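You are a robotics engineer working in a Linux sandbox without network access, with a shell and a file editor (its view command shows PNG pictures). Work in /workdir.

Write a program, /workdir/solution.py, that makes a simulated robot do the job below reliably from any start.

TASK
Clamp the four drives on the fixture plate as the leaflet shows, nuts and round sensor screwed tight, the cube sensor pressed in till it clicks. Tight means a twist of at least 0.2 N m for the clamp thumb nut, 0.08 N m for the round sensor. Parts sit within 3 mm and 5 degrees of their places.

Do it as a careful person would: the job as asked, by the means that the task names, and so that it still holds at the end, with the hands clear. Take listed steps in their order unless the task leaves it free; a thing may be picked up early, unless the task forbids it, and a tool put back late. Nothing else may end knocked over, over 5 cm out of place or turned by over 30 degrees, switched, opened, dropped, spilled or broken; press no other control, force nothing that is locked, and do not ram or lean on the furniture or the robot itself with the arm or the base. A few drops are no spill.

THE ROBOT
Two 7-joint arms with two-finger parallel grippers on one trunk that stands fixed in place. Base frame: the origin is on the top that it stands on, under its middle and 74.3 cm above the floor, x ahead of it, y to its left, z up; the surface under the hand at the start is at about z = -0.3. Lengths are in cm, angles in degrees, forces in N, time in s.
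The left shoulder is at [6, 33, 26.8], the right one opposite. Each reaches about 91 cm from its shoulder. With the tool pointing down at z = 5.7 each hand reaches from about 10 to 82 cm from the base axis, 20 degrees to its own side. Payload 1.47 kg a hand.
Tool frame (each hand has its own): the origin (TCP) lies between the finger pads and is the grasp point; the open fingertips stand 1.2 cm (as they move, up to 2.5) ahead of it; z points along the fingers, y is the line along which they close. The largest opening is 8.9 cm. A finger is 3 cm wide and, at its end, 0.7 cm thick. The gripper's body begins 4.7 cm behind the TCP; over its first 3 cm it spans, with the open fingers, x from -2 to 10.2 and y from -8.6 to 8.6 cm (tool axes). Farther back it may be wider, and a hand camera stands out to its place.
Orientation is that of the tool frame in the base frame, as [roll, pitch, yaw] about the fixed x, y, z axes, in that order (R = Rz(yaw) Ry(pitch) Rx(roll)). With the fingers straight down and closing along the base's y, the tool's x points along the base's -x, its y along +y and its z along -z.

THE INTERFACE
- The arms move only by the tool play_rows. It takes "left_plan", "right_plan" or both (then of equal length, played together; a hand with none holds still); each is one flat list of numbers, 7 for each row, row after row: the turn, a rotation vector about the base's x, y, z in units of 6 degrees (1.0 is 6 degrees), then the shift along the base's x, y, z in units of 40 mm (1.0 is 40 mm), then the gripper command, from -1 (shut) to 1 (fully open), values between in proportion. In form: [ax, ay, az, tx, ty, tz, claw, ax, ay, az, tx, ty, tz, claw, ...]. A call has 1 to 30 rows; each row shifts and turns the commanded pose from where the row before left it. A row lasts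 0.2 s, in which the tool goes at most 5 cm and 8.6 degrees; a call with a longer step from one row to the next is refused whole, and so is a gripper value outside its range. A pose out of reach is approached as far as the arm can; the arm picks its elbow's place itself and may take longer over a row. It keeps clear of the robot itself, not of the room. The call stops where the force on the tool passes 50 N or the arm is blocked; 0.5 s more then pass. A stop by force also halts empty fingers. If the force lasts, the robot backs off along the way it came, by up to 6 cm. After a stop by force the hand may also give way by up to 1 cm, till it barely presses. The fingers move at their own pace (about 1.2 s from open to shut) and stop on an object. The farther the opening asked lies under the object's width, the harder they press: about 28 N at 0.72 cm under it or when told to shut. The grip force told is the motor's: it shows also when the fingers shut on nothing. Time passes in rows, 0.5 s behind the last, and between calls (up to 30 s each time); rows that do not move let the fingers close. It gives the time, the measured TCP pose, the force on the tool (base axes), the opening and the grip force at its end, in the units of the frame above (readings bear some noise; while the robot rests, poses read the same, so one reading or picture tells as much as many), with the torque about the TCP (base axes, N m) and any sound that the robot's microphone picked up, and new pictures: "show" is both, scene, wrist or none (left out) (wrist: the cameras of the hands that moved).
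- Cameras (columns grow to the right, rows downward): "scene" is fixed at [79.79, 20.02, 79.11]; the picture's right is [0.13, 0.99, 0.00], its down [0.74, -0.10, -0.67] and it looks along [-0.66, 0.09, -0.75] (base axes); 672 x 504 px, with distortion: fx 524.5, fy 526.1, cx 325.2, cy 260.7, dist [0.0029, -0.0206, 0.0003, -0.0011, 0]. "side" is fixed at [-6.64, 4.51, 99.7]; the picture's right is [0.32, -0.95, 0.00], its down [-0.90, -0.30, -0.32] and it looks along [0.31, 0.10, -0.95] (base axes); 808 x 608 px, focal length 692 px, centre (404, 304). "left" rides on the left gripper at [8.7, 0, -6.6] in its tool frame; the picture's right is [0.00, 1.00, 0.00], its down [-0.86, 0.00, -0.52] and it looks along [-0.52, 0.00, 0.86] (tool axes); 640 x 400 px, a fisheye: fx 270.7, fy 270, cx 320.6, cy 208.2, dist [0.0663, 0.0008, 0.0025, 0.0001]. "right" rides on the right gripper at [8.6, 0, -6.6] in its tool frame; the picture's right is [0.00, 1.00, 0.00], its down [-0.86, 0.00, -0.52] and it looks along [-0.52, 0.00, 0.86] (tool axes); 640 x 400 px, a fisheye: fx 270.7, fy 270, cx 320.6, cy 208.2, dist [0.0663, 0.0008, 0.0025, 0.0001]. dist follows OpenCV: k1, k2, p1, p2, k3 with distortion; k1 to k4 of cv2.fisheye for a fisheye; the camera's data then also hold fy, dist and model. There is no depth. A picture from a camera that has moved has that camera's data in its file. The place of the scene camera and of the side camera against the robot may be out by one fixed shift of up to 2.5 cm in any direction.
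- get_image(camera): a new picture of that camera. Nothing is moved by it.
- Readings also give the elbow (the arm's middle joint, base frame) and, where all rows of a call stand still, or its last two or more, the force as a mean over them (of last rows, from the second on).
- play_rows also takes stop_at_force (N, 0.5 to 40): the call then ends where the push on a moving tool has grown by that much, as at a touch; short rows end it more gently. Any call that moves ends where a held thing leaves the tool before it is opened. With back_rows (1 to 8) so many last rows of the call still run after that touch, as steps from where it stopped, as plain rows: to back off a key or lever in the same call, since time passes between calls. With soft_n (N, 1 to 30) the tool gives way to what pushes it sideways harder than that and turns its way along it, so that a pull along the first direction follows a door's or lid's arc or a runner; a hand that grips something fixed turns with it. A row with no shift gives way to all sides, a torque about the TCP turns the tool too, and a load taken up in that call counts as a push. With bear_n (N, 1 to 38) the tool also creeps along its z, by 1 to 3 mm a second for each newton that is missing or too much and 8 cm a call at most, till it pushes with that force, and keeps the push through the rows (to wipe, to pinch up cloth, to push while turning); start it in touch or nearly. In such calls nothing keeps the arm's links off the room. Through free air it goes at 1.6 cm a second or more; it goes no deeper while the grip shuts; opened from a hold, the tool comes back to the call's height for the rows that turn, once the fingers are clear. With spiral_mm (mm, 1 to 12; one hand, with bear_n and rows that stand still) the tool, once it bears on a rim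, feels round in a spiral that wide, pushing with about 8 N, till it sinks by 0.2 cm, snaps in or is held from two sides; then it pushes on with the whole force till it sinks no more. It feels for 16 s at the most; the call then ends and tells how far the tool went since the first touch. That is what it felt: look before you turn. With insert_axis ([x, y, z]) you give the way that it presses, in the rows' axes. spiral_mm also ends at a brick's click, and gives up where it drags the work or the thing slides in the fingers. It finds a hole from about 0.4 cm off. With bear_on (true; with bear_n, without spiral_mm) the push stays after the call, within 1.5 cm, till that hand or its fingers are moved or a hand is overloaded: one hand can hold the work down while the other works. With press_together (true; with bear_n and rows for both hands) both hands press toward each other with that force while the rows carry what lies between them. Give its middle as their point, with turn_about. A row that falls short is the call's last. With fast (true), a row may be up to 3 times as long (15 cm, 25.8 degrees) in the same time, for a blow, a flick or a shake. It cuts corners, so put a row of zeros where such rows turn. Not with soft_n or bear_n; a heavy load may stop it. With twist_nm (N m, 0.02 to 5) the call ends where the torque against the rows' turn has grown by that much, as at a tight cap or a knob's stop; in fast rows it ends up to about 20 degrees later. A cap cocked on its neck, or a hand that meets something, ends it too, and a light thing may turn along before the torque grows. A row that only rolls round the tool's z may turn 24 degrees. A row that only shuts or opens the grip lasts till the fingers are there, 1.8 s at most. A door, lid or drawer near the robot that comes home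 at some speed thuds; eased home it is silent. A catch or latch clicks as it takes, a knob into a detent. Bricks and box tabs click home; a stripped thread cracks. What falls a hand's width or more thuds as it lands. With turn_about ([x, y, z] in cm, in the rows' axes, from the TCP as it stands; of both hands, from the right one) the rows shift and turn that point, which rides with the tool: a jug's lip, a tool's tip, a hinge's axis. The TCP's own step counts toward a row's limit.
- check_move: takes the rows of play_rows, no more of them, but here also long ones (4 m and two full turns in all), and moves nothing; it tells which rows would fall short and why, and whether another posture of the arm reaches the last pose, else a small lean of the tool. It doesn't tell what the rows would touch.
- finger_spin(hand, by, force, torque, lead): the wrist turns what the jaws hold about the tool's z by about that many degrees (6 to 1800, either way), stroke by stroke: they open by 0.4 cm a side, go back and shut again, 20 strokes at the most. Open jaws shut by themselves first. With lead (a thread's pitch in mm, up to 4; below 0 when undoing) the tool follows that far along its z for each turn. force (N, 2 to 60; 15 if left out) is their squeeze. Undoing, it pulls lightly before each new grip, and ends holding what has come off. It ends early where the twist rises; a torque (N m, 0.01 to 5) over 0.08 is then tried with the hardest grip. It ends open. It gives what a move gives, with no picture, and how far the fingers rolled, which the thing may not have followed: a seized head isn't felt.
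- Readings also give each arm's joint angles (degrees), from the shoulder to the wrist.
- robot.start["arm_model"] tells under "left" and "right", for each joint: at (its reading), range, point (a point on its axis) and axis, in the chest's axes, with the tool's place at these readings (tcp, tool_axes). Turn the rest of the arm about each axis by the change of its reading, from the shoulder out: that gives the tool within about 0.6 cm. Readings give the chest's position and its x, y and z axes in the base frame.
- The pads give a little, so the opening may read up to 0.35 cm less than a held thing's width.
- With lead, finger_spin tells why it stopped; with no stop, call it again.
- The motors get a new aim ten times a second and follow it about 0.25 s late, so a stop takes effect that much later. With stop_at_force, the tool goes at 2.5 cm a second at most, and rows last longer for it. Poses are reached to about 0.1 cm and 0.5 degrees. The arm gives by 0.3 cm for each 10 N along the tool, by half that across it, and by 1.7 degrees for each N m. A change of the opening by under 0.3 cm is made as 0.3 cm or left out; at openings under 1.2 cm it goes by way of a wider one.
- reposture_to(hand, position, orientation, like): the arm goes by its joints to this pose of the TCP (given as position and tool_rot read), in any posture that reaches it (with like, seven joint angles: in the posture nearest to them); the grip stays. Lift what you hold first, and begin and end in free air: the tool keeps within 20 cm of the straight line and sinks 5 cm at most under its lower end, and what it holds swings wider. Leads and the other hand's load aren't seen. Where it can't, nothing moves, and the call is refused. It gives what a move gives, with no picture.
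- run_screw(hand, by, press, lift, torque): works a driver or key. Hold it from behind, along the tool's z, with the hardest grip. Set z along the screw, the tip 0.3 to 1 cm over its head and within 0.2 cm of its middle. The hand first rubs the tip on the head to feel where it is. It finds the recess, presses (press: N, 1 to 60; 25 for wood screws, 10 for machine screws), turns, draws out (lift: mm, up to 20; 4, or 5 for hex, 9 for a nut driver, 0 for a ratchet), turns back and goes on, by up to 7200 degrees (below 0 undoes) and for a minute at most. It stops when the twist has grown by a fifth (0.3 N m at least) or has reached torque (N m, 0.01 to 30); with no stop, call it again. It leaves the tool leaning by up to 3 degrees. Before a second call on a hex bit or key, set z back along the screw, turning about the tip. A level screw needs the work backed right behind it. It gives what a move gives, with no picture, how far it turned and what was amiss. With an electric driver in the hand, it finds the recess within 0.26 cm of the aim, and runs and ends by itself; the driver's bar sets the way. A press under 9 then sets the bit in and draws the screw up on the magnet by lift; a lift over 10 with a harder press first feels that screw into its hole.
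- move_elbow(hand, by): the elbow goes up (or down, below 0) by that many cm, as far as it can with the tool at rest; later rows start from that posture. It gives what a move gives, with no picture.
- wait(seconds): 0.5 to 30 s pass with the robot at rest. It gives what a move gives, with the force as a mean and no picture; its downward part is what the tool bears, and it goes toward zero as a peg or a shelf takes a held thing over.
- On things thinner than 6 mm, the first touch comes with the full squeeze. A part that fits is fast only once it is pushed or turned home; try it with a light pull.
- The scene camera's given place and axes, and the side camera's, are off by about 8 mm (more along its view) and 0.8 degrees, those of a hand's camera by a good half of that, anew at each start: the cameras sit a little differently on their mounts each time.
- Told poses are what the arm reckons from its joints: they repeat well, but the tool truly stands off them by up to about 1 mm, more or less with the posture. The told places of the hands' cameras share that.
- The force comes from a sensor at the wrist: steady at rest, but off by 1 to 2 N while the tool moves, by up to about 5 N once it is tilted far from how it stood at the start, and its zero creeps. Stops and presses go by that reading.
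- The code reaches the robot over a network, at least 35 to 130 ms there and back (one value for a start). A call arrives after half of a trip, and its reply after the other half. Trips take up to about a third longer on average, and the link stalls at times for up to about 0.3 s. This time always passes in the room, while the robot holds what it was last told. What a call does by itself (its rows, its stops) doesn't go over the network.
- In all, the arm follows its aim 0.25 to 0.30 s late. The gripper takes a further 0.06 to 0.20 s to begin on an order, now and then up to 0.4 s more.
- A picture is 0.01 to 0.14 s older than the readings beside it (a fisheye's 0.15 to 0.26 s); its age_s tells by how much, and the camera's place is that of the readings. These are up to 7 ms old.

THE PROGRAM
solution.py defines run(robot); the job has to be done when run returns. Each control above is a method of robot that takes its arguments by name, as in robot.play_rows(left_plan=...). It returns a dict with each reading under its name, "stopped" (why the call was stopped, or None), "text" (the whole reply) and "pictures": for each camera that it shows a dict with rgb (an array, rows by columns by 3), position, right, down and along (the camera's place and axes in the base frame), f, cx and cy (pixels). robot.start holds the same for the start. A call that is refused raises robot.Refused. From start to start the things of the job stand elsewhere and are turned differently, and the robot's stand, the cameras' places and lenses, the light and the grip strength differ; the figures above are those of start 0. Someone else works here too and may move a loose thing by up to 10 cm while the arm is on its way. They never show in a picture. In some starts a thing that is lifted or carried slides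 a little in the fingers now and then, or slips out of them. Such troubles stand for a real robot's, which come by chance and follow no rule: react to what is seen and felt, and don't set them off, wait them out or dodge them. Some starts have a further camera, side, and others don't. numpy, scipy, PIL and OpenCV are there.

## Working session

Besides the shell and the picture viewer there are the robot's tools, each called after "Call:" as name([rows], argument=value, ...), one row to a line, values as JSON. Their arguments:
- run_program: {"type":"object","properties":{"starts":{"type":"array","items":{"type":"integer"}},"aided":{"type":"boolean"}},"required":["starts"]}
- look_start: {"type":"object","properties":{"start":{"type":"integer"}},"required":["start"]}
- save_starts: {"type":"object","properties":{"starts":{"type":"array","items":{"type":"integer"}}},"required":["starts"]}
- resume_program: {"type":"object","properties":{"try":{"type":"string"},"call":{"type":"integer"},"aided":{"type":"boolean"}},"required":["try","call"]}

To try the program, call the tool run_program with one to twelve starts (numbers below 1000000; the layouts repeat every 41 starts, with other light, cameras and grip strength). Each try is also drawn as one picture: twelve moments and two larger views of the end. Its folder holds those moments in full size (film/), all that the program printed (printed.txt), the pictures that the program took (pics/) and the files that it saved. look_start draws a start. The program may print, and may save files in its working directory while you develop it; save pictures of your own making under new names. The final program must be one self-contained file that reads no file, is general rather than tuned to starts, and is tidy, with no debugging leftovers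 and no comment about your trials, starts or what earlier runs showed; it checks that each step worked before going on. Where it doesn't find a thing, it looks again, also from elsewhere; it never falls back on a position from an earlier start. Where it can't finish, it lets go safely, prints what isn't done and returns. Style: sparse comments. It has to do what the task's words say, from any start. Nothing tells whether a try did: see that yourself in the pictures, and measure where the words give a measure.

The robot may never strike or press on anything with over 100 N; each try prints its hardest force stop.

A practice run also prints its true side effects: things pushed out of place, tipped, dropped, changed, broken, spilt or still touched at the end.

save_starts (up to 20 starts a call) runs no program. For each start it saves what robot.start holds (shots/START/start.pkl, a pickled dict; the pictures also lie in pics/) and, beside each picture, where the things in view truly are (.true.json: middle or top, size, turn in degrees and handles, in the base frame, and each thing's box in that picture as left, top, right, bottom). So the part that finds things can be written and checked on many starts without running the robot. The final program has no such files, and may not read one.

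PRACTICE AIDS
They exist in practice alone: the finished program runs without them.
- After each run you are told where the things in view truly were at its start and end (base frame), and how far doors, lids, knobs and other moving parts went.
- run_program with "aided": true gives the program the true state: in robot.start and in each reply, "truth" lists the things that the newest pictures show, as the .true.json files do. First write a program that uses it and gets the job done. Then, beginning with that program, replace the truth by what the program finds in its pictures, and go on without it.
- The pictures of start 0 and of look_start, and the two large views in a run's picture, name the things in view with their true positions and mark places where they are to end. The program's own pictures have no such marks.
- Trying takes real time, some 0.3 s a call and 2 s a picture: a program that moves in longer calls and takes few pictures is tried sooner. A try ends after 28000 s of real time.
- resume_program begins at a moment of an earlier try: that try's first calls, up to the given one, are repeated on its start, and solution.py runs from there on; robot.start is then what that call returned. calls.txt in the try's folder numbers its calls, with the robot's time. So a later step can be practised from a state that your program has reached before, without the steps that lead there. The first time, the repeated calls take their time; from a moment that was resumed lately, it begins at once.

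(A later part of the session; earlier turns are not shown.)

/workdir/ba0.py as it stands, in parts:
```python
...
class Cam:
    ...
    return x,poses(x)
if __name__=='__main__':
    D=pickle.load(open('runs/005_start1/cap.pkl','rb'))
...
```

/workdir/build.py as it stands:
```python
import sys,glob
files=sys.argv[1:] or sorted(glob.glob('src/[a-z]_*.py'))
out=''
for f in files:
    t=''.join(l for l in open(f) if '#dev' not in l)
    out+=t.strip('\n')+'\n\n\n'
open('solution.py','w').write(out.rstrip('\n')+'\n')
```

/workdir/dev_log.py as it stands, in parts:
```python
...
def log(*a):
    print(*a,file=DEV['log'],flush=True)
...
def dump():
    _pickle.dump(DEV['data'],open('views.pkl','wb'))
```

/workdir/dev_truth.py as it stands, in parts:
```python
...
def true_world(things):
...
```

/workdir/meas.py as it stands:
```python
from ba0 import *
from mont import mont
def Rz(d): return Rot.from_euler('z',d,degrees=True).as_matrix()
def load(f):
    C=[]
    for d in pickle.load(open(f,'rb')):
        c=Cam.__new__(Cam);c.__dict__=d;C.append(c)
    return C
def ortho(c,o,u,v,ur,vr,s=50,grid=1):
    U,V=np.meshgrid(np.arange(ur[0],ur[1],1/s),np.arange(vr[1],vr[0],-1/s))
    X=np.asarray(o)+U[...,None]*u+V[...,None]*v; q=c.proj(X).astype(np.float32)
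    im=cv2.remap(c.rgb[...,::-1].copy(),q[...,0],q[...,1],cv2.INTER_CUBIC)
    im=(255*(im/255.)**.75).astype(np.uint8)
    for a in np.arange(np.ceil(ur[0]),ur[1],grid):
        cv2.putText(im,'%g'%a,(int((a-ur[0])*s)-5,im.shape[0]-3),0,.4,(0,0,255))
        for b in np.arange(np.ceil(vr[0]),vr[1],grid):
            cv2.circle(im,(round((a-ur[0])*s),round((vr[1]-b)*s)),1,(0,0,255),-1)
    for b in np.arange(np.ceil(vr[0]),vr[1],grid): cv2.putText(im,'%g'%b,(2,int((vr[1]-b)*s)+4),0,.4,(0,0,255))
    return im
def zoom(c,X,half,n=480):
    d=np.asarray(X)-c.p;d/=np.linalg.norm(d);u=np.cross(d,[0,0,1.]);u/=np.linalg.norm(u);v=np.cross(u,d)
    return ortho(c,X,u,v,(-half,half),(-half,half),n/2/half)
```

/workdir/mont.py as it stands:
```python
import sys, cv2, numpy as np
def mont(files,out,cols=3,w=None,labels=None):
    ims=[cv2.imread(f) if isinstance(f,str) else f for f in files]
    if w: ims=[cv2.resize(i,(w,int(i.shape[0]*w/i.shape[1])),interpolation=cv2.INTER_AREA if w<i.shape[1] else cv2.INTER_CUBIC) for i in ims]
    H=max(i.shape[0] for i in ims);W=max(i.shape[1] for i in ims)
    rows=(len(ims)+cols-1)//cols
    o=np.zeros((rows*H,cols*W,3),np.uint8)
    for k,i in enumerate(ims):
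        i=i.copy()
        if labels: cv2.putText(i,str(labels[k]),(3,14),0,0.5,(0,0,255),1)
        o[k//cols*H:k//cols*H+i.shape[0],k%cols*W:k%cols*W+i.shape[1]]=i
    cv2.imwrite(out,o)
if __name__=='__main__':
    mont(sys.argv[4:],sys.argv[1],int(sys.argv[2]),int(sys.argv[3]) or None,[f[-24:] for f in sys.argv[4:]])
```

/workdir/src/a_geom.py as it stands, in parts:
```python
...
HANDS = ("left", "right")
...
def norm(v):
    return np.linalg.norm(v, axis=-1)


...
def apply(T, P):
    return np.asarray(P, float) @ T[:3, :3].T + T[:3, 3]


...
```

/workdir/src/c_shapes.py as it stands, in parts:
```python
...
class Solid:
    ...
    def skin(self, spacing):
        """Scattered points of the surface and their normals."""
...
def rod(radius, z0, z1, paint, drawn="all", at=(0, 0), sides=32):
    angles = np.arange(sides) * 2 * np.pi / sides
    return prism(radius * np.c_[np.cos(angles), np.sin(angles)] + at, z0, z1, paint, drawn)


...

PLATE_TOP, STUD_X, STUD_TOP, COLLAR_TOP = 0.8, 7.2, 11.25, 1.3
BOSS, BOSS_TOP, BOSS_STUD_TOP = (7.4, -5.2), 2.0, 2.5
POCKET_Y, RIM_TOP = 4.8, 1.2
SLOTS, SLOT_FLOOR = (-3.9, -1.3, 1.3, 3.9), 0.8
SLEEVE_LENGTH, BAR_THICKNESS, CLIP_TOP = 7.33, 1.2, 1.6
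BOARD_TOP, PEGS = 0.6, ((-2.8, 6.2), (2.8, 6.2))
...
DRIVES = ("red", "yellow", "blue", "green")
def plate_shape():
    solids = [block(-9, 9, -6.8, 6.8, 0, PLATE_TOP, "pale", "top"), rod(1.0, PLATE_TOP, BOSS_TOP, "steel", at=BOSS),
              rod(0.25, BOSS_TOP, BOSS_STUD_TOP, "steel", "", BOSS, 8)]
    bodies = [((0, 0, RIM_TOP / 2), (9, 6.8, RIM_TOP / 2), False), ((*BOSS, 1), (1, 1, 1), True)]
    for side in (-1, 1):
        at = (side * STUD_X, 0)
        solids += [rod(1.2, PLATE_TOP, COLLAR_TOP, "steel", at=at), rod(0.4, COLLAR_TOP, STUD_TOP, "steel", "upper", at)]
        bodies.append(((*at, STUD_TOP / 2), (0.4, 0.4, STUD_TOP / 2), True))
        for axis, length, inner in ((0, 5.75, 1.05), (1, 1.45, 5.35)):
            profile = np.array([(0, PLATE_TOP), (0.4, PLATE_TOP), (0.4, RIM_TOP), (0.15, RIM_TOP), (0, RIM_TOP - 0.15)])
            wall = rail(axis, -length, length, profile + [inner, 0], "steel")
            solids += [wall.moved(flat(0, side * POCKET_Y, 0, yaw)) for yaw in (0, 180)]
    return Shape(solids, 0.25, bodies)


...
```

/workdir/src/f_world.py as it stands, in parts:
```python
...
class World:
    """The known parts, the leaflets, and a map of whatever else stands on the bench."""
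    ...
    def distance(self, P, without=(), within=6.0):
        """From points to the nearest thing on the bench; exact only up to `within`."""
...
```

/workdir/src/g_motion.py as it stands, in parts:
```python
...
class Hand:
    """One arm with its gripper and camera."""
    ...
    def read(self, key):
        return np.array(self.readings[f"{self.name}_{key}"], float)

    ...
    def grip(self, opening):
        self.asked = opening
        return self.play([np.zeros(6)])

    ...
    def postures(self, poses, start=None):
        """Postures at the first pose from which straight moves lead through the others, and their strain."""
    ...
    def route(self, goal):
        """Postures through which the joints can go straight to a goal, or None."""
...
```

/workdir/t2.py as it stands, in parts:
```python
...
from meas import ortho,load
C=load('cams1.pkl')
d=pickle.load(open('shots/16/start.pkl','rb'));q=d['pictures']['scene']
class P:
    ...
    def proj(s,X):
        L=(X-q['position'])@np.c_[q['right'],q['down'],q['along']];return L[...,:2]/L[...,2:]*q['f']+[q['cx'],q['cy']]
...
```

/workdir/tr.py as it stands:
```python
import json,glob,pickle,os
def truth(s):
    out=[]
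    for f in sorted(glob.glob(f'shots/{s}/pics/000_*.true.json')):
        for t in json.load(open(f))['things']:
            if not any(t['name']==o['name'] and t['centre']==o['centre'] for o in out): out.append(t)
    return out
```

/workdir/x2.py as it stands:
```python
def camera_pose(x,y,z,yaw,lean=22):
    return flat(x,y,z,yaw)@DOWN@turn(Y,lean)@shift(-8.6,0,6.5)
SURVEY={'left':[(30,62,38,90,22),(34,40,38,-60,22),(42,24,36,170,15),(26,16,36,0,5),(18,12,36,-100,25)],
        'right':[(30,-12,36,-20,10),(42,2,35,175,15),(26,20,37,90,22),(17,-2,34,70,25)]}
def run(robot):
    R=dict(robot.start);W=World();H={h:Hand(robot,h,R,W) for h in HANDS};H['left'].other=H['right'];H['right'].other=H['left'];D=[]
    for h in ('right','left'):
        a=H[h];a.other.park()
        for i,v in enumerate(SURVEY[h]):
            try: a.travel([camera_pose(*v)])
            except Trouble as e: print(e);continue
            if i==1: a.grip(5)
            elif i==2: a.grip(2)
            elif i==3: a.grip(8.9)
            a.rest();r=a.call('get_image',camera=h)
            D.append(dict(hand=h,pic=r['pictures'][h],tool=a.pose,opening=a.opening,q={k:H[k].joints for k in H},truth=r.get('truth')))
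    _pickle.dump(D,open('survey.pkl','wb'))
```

View /workdir/v/a.png

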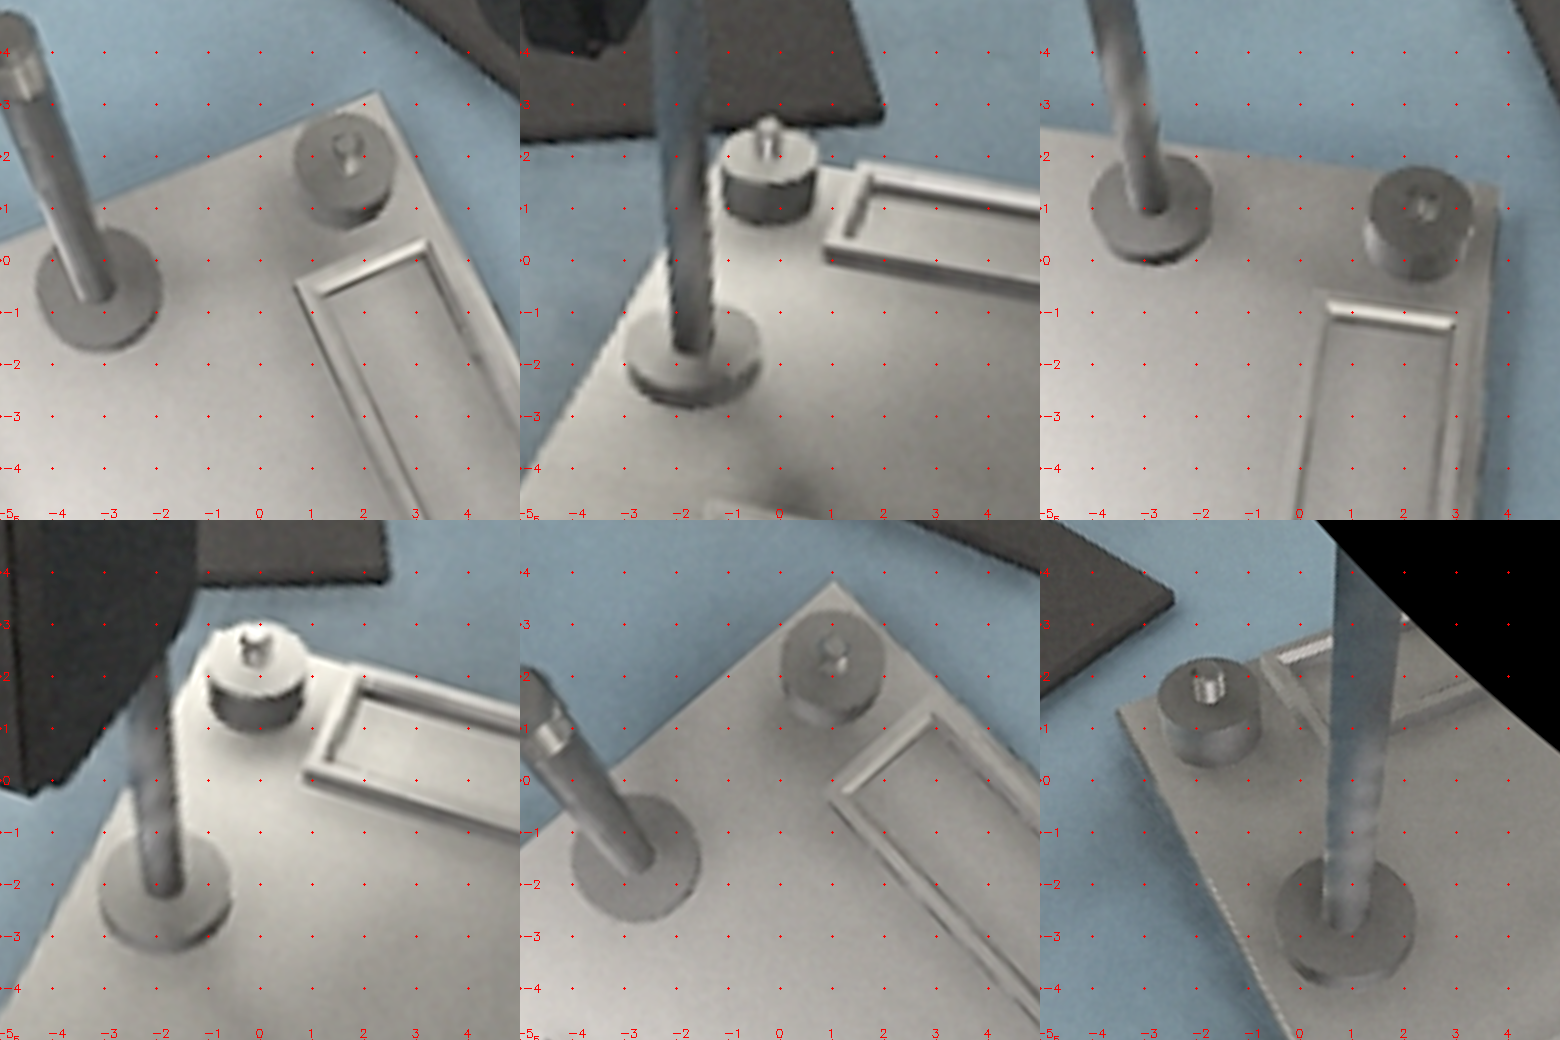

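```bash
cd /workdir && cat > m2.py <<'EOF'
from meas import *
from scipy import ndimage
from scipy.optimize import minimize
C=load('cams1.pkl')
for c in C: c.im=cv2.GaussianBlur(np.log(c.rgb.astype(np.float32)+20),(0,0),.6)
def samp(c,u): return cv2.remap(c.im,u[None].astype(np.float32),None,cv2.INTER_CUBIC)[0]
def strength(idx,P,D):
    tot=[]
    for i in idx:
        c=C[i];u=c.proj(P);t=c.proj(P+.01*D)-u;t/=np.linalg.norm(t,axis=1,keepdims=True);n=t[:,::-1]*[1,-1]
        g=np.linalg.norm(samp(c,u+.6*n)-samp(c,u-.6*n),axis=1)
        ok=(u[:,1]>2)&(u[:,1]<255)&(np.hypot(u[:,0]-320,u[:,1]-208)<305)
        tot.append((np.sqrt(g)*ok).mean())
    return np.mean(tot)
a=np.linspace(0,2*np.pi,60,endpoint=False)
def circle(x,y,z,r): return np.c_[x+r*np.cos(a),y+r*np.sin(a),a*0+z],np.c_[-np.sin(a),np.cos(a),a*0]
def rect(x,y,z,hx,hy):
    s=np.linspace(-.95,.95,40);o=np.ones(40)
    P=np.r_[np.c_[s,o],np.c_[s,-o],np.c_[o,s],np.c_[-o,s]]*[hx,hy]+[x,y]
    return np.c_[P,np.full(160,z)],np.repeat([[1,0,0],[0,1,0]],80,0)
if __name__=='__main__':
    idx=[0,1,2,3,4,5,6,7,8,9,10,17]
    def F(g,o,yaw): P,D=g;R=Rz(yaw);return -strength(idx,P@R.T+o,D@R.T)
    def opt(f,x0,s):
        rng=np.random.default_rng(0);X=x0+rng.uniform(-1,1,(300,len(x0)))*s;X=sorted(X,key=f)[:3]
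        return min((minimize(f,x,method='Nelder-Mead',options=dict(initial_simplex=np.r_[[x],x+.06*np.eye(len(x))],xatol=.003,fatol=1e-4)) for x in X),key=lambda r:r.fun)
    r=opt(lambda x:F(rect(0,0,*x[3:]),[x[0],x[1],-.42],x[2]),[22.4,10.1,-28,1.1,9,6.8],[.05,.05,.5,.5,.05,.05]);print('outline',r.x.round(2),r.fun)
    o=[r.x[0],r.x[1],-.42];yaw=r.x[2];idx=[6,7,8,9,10,17]
    for n,x0 in dict(boss=[7.4,-5.2,2.3,1],collar=[7.2,0,1.5,1.2],collar2=[-7.2,0,1.5,1.2],bstud=[7.4,-5.2,3,.25],top=[7.2,0,11.25,.4],top2=[-7.2,0,11.25,.4]).items():
        r=opt(lambda x:F(circle(*x),o,yaw),x0,[.1,.1,.4,.05]);print(n,r.x.round(2),round(r.fun,3))
    for y in(-4.8,4.8):
      for x0 in([0,y,1.6,5.75,1.45],[0,y,1.6,5.5,1.2]):
        r=opt(lambda x:F(rect(*x),o,yaw),x0,[.02,.05,.3,.05,.05]);print('rim',r.x.round(2),round(r.fun,3))
EOF
python3 m2.py
```

```text
outline [ 22.38  10.12 -27.65   1.19   8.96   6.75] -0.4286011755466461
boss [ 7.42 -5.2   2.37  1.  ] -0.369
collar [7.22 0.   1.45 1.26] -0.369
collar2 [-7.21  0.    1.44  1.25] -0.265
bstud [ 7.29 -5.2   2.49  0.2 ] -0.33
top [ 7.23 -0.   11.07  0.39] -0.11
top2 [-7.08  0.02 11.02  0.43] -0.1
rim [ 0.06 -4.73  1.42  5.75  1.38] -0.262
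rim [ 0.05 -4.82  1.62  5.38  1.15] -0.374
rim [0.15 4.72 1.45 5.47 1.4 ] -0.48
rim [0.04 4.79 1.34 5.56 1.16] -0.53
```

```bash
cd /workdir && python3 - <<'EOF'
s=open('src/c_shapes.py').read()
s=s.replace("= 0.8, 7.2, 11.25, 1.3","= 1.2, 7.2, 11.25, 1.5").replace("(7.4, -5.2), 2.0, 2.5","(7.4, -5.2), 2.4, 2.9").replace("= 4.8, 1.2","= 4.8, 1.6").replace("3.9), 0.8","3.9), 0.6").replace("7.33, 1.2","7.35, 1.2").replace("rod(1.2, PLATE_TOP, COLLAR","rod(1.25, PLATE_TOP, COLLAR")
s=s.replace("((*BOSS, 1), (1, 1, 1), True)","((*BOSS, BOSS_TOP / 2), (1, 1, BOSS_TOP / 2), True)")
open('src/c_shapes.py','w').write(s)
EOF
python3 - <<'EOF'
import pickle,cv2,numpy as np
from mont import mont
D=pickle.load(open('runs/009_start1/views.pkl','rb'))
print([(i,*d['tag']) for i,d in enumerate(D) if d['tag'][1] in('near','at','above','carried')])
want=[('round1','near',0),('round1','at',0),('round1','above',0),('round1','near',1),('round1','carried',1),('round1','above',1),('comb2','near',1),('comb2','above',0),('red1','near',0),('red1','at',0),('red1','carried',0),('red1','above',0)]
ims=[[d for d in D if d['tag']==w[:2]][w[2]]['pic']['rgb'][:,80:560,::-1] for w in want]
mont(ims,'v/a.png',4,400,want)
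EOF
```

```text
[(1, 'round1', 'near'), (2, 'round1', 'at'), (5, 'round1', 'carried'), (6, 'round1', 'above'), (12, 'round1', 'near'), (13, 'round1', 'at'), (16, 'round1', 'carried'), (17, 'round1', 'above'), (37, 'comb1', 'near'), (38, 'comb1', 'at'), (41, 'comb1', 'carried'), (42, 'comb1', 'above'), (49, 'comb2', 'near'), (50, 'comb2', 'at'), (53, 'comb2', 'carried'), (54, 'comb2', 'above'), (61, 'red1', 'near'), (62, 'red1', 'at'), (65, 'red1', 'carried'), (66, 'red1', 'above')]Traceback (most recent call last):
  File "<stdin>", line 6, in <module>
IndexError: list index out of range
```

View /workdir/v/a.png

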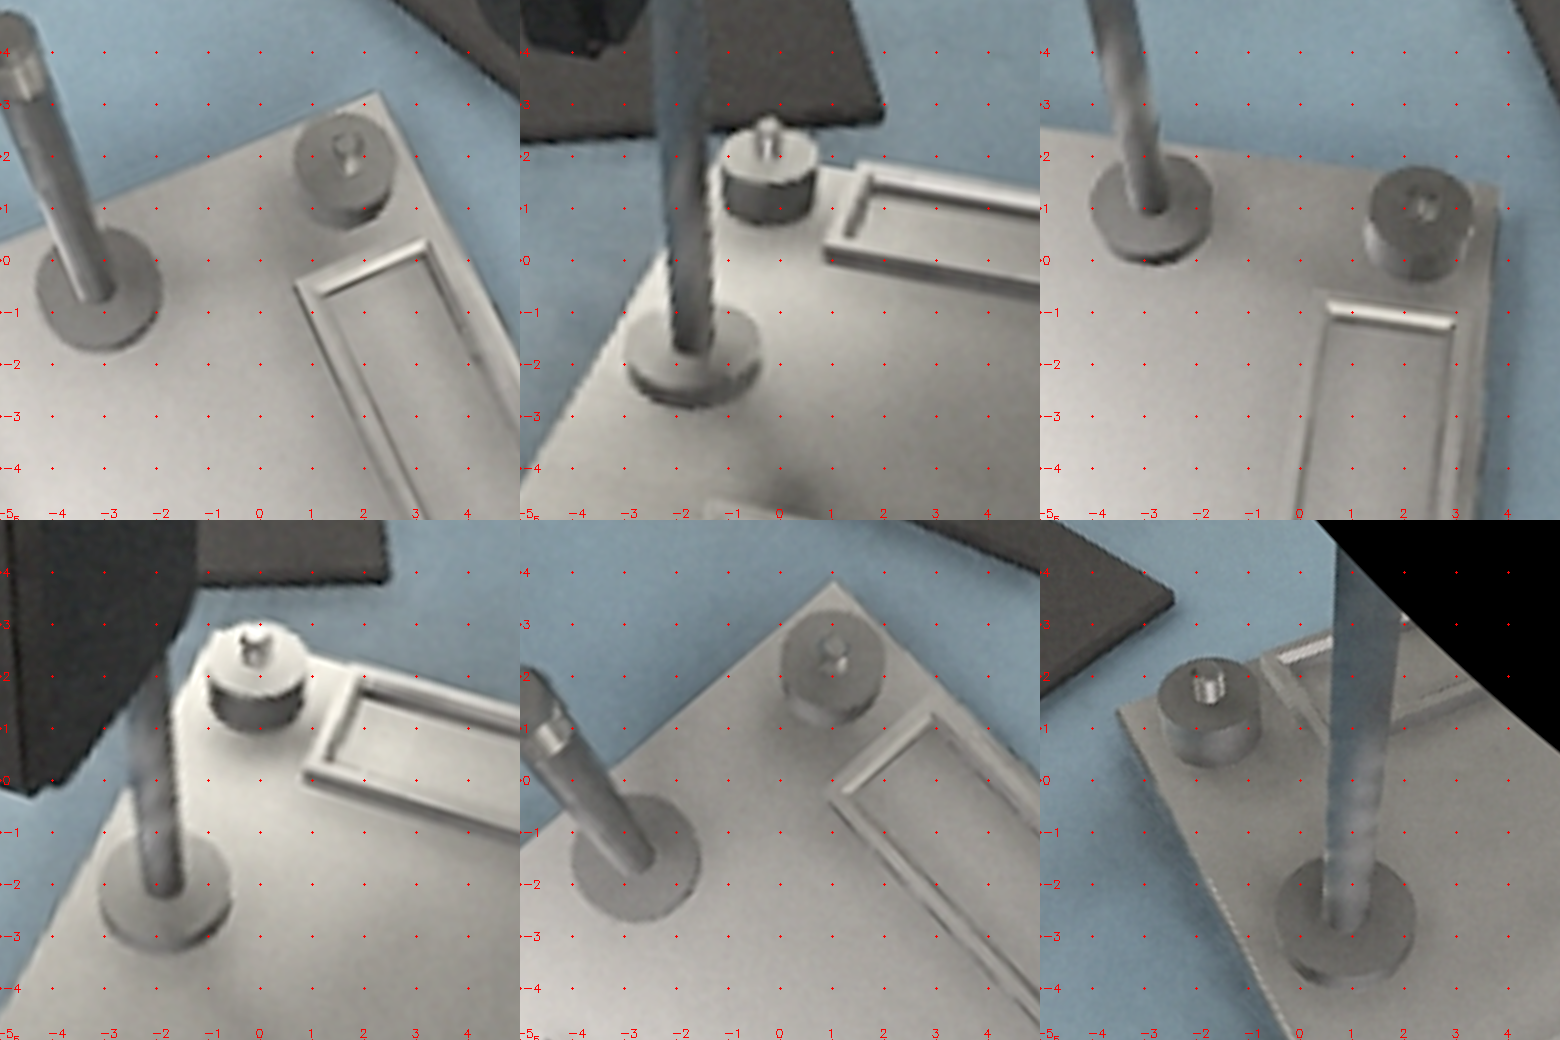

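```bash
cd /workdir && rm v/a.png; python3 - <<'EOF'
import pickle,cv2,numpy as np
from mont import mont
D=pickle.load(open('runs/009_start1/views.pkl','rb'))
I=[1,2,6,12,16,17,49,54,61,62,65,66]
mont([D[i]['pic']['rgb'][:,80:560,::-1] for i in I],'v/a.png',4,380,[D[i]['tag'] for i in I])
EOF
```

```text
(no output)
```

View /workdir/v/a.png

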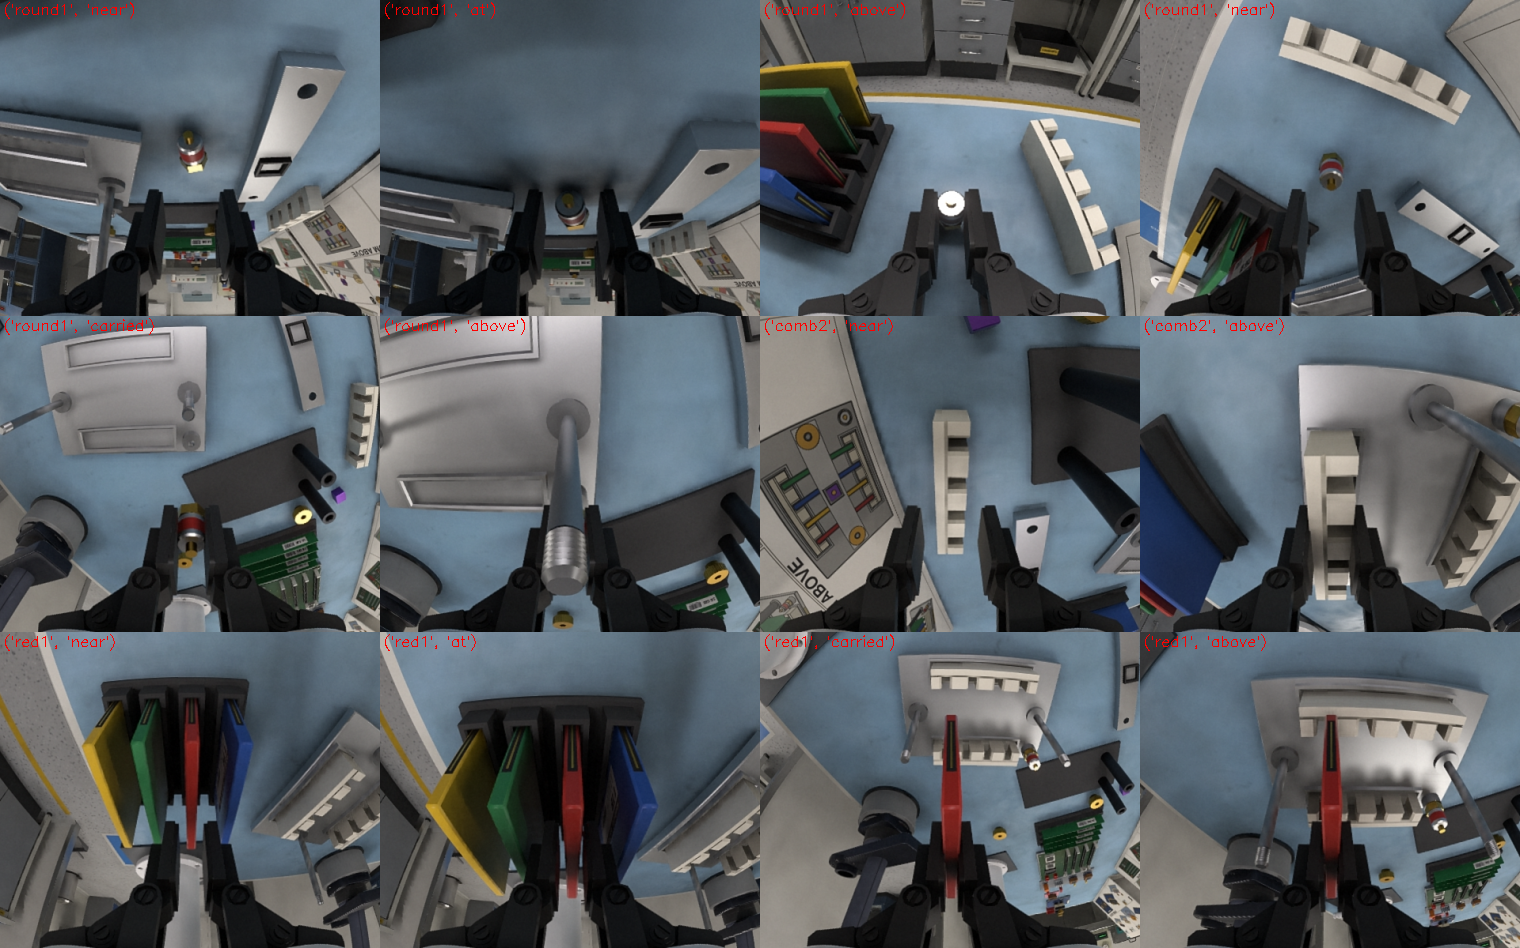

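```bash
cd /workdir && cat > m3.py <<'EOF'
import sys,pickle;sys.path.insert(0,'src')
from k_grasps import *
exec(open('dev_truth.py').read())
import tr
from ba0 import Cam
np.set_printoptions(linewidth=200,suppress=True)
for s in range(0,41,2):
    st=pickle.load(open(f'shots/{s}/start.pkl','rb'));W=true_world(tr.truth(s))
    for h in HANDS[s//2%2:][:1]:
        c=Cam(st['pictures'][h])
        def col(P):
            u=c.proj(P).round().astype(int);ok=(u[:,1]>0)&(u[:,1]<250)&(np.hypot(u[:,0]-320,u[:,1]-208)<300);u=u[ok]
            return np.median(c.rgb[u[:,1],u[:,0]],0).astype(int) if len(u)>3 else np.zeros(3,int)
        P=np.array([(x,y,W.level) for x in range(12,44) for y in range(-20,38)]);P=P[W.distance(P)>2]
        o=[col(P)]
        for k in('plate','comb','board','red','yellow','blue','green','nut','cube'):
            o.append(col(np.concatenate([apply(p.pose,p.shape.centre+.5*(p.shape.skin-p.shape.centre) if k in('nut','cube','comb') else p.shape.skin[p.shape.skin[:,2]>6.3] if k in DRIVES else p.shape.skin) for p in W.parts if p.kind==k])))
        print(s,h[0],' '.join('%3d,%3d,%3d|'%tuple(x) for x in o))
EOF
python3 m3.py
```

```text
0 l 149,179,202| 196,200,204| 218,216,208|  70, 72, 74| 128, 62, 61| 178,154, 60|  76,100,153|  64,113, 79| 213,209,179| 213,166,235|
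2 r  99,124,138| 171,176,176|  92, 92, 87|  46, 47, 47|  85, 36, 32| 136,120, 74|  44, 59, 98|  44, 69, 41| 102, 81, 32|  93, 54,131|
4 l 100,130,150| 170,181,188| 170,176,169|  54, 58, 61|  43, 34, 40|  37, 41, 32|  56, 75,104|  37, 44, 43|  93, 78, 34|   0,  0,  0|
6 r 108,136,162| 201,206,217| 209,210,206|  55, 56, 60|   0,  0,  0|   0,  0,  0|   0,  0,  0|   0,  0,  0| 254,247,152| 182,117,247|
8 l 130,164,196| 168,177,192| 101,110,116|  62, 65, 70| 117, 54, 55| 156,133, 56|  53, 79,130|  58,101, 75|  58, 48, 15|  96,103,153|
10 r 113,137,163| 140,144,153| 189,188,185|  49, 51, 55|  88, 28, 29| 142,130, 89|  39, 59,107|  43, 77, 46|  99, 80, 37|   0,  0,  0|
12 l 146,166,186| 184,174,176| 130,125,118|  72, 67, 67| 135, 48, 43| 210,169, 61|  40, 59,111|  62,109, 74|  93, 87, 60|  58, 44, 98|
14 r 111,140,159|  79, 97,108| 198,198,186|  44, 47, 48|  65, 25, 16| 144,140, 81|  30, 47, 90|  36, 52, 28|   0,  0,  0|   0,  0,  0|
16 l 119,144,161| 199,197,197| 123,131,136|  61, 61, 61|  52, 37, 42|  62, 58, 47|  58, 75, 92|  43, 47, 41| 222,224,174|   0,  0,  0|
18 r 114,135,153| 222,219,220| 104,105,104|  50, 49, 49|  46, 15, 18|  53, 48, 12|  24, 45, 85|  21, 30, 17| 104, 82, 35|  71, 43,100|
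20 l  77,114,144| 102,124,137| 124,146,150|  34, 43, 48|  91, 44, 48| 131,128, 64|  37, 68,119|  43, 91, 68|  76, 71, 33|  59, 45,109|
22 r 127,152,177| 118,125,138| 214,208,203|  56, 56, 60|  61, 43, 32| 150,139,126|  47, 40, 68|  59, 66, 33| 132,101, 43|  84, 48,123|
24 l 104,122,142| 132,128,135| 134,127,122|  51, 48, 51|  94, 34, 35| 155,123, 53|  62, 80,118|  43, 76, 51| 181,165,100|  99, 72,141|
26 r 108,133,155| 188,190,202| 172,169,165|  51, 51, 54|  84, 42, 37| 141,114, 37|  33, 32, 59|  51, 70, 42|  96, 75, 31|   0,  0,  0|
28 l 100,115,126| 154,149,150|   0,  0,  0|  45, 44, 44| 101, 39, 39| 146,120, 42|  44, 59, 98|  43, 77, 49| 117, 92, 47|  62, 35, 80|
30 r 106,128,141| 224,221,216| 137,133,122|  52, 51, 50|  87, 39, 33| 145,121, 56|  45, 55, 83|  48, 68, 39|   0,  0,  0|  77, 43,103|
32 l 145,164,177| 174,165,162| 226,218,204|  67, 63, 61| 129, 59, 53| 190,185, 91|  47, 60, 99|  83,136, 87|  86, 85, 61|  67, 53, 99|
34 r 108,135,149| 151,156,155| 182,180,166|  52, 53, 52| 106, 43, 40| 118,105, 36|  48, 68,113|  43, 77, 48|   0,  0,  0|  76, 46,110|
36 l  95,120,140| 177,182,189|  95, 97, 97|  42, 45, 49| 107, 46, 46| 132,113, 41|  50, 71,109|  44, 82, 57|  76, 69, 35|   0,  0,  0|
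38 r 114,138,159| 252,251,254| 206,199,191|  60, 59, 61| 132, 63, 59| 162,140, 71|  64, 80,133|  63, 98, 70| 104, 80, 33| 186,109,239|
40 l  97,120,136| 149,149,150| 150,147,137|  47, 47, 47|  42, 33, 40|  63, 59, 42|  86, 97,113|  44, 46, 38| 203,182,107|  68, 42, 95|
```

```bash
cd /workdir && cat > t4.py <<'EOF'
import sys,pickle,time;sys.path.insert(0,'src')
from k_grasps import *
class Rb: pass
rb=Rb();rb.start=pickle.load(open(f'shots/0/start.pkl','rb'));R=dict(rb.start);W=World()
H={h:Hand(rb,h,R,W) for h in HANDS};H['left'].other=H['right'];H['right'].other=H['left']
exec(open('x2.py').read())
for h in HANDS:
    for k in HANDS: R[k+'_joint angles']=[-75,-35,0,110,0,105,0]
    for v in SURVEY[h]:
        a=H[h];Q,s=a.postures([camera_pose(*v)])
        if not len(Q): print(h,v,'none');continue
        i=np.argmin(s+np.abs(Q-a.joints).max(1)/60);r=a.route(Q[i]);print(h,v,camera_pose(*v)[:3,3].round(),Q[i].round(),s[i].round(1),r and len(r));R[h+'_joint angles']=Q[i]
EOF
python3 - <<'EOF'
s=open('x2.py').read()
a=s.index('SURVEY');b=s.index('def run')
s=s[:a]+"""SURVEY={'left':[(28,60,38,10,12),(33,44,38,-85,14),(46,40,38,180,5),(44,16,36,160,5),(30,18,36,80,14),(24,8,36,-10,12)],
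        'right':[(26,-12,36,10,12),(26,-4,36,-70,14),(45,-8,36,180,5),(34,12,34,120,8),(19,4,34,70,14)]}
"""+s[b:]
s=s.replace("""            if i==1: a.grip(5)
            elif i==2: a.grip(2)
            elif i==3: a.grip(8.9)
""","").replace("""            D.append(dict(hand=h,pic=r['pictures'][h],tool=a.pose,opening=a.opening,q={k:H[k].joints for k in H},truth=r.get('truth')))
    _pickle.dump(D,open('survey.pkl','wb'))""","    dump()")
open('x2.py','w').write(s)
EOF
python3 t4.py
```

```text
left (28, 60, 38, 10, 12) [35. 61. 30.] [-45.  -6.   4. 110.  -6.  86. 150.] 0.0 1
left (33, 44, 38, -85, 14) [34. 37. 30.] [  6. -39.  -3. 140. -16.  82. 102.] 0.0 1
left (46, 40, 38, 180, 5) [38. 40. 31.] [ 15. -37. -21. 135. -13.  75.   0.] 0.1 1
left (44, 16, 36, 160, 5) [36. 19. 29.] [ 26. -32.  -1. 138.  -1.  69.   6.] 0.0 1
left (30, 18, 36, 80, 14) [31. 25. 28.] [ 75. -70. -43. 144. -30.  88. -48.] 0.5 1
left (24, 8, 36, -10, 12) [31.  7. 28.] [  68.  -15.  -23.  122.    1.   82. -144.] 0.1 1
right (26, -12, 36, 10, 12) [ 33. -11.  28.] [  59.  -17.  -20.  124.    0.   83. -150.] 0.1 1
right (26, -4, 36, -70, 14) [ 28. -10.  28.] [ 12. -38.  19. 142.  26.  75. -90.] 0.2 1
right (45, -8, 36, 180, 5) [37. -8. 29.] [ 20. -20.  18. 127.   3.  68.  36.] 0.1 1
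right (34, 12, 34, 120, 8) [30. 19. 26.] [ 76.  23. -11.  80.  -2.  82. 126.] 0.0 1
right (19, 4, 34, 70, 14) [21. 10. 26.] [134.  27. -78.  99.  22.  90. 162.] 3.2 1
```

```bash
cd /workdir && sed -i 's/(30,18,36,80,14)/(32,16,36,80,14)/; s/(19,4,34,70,14)/(22,2,34,60,14)/' x2.py && python3 build.py src/[abcfg]_*.py dev_log.py x2.py
```

```text
(no output)
```

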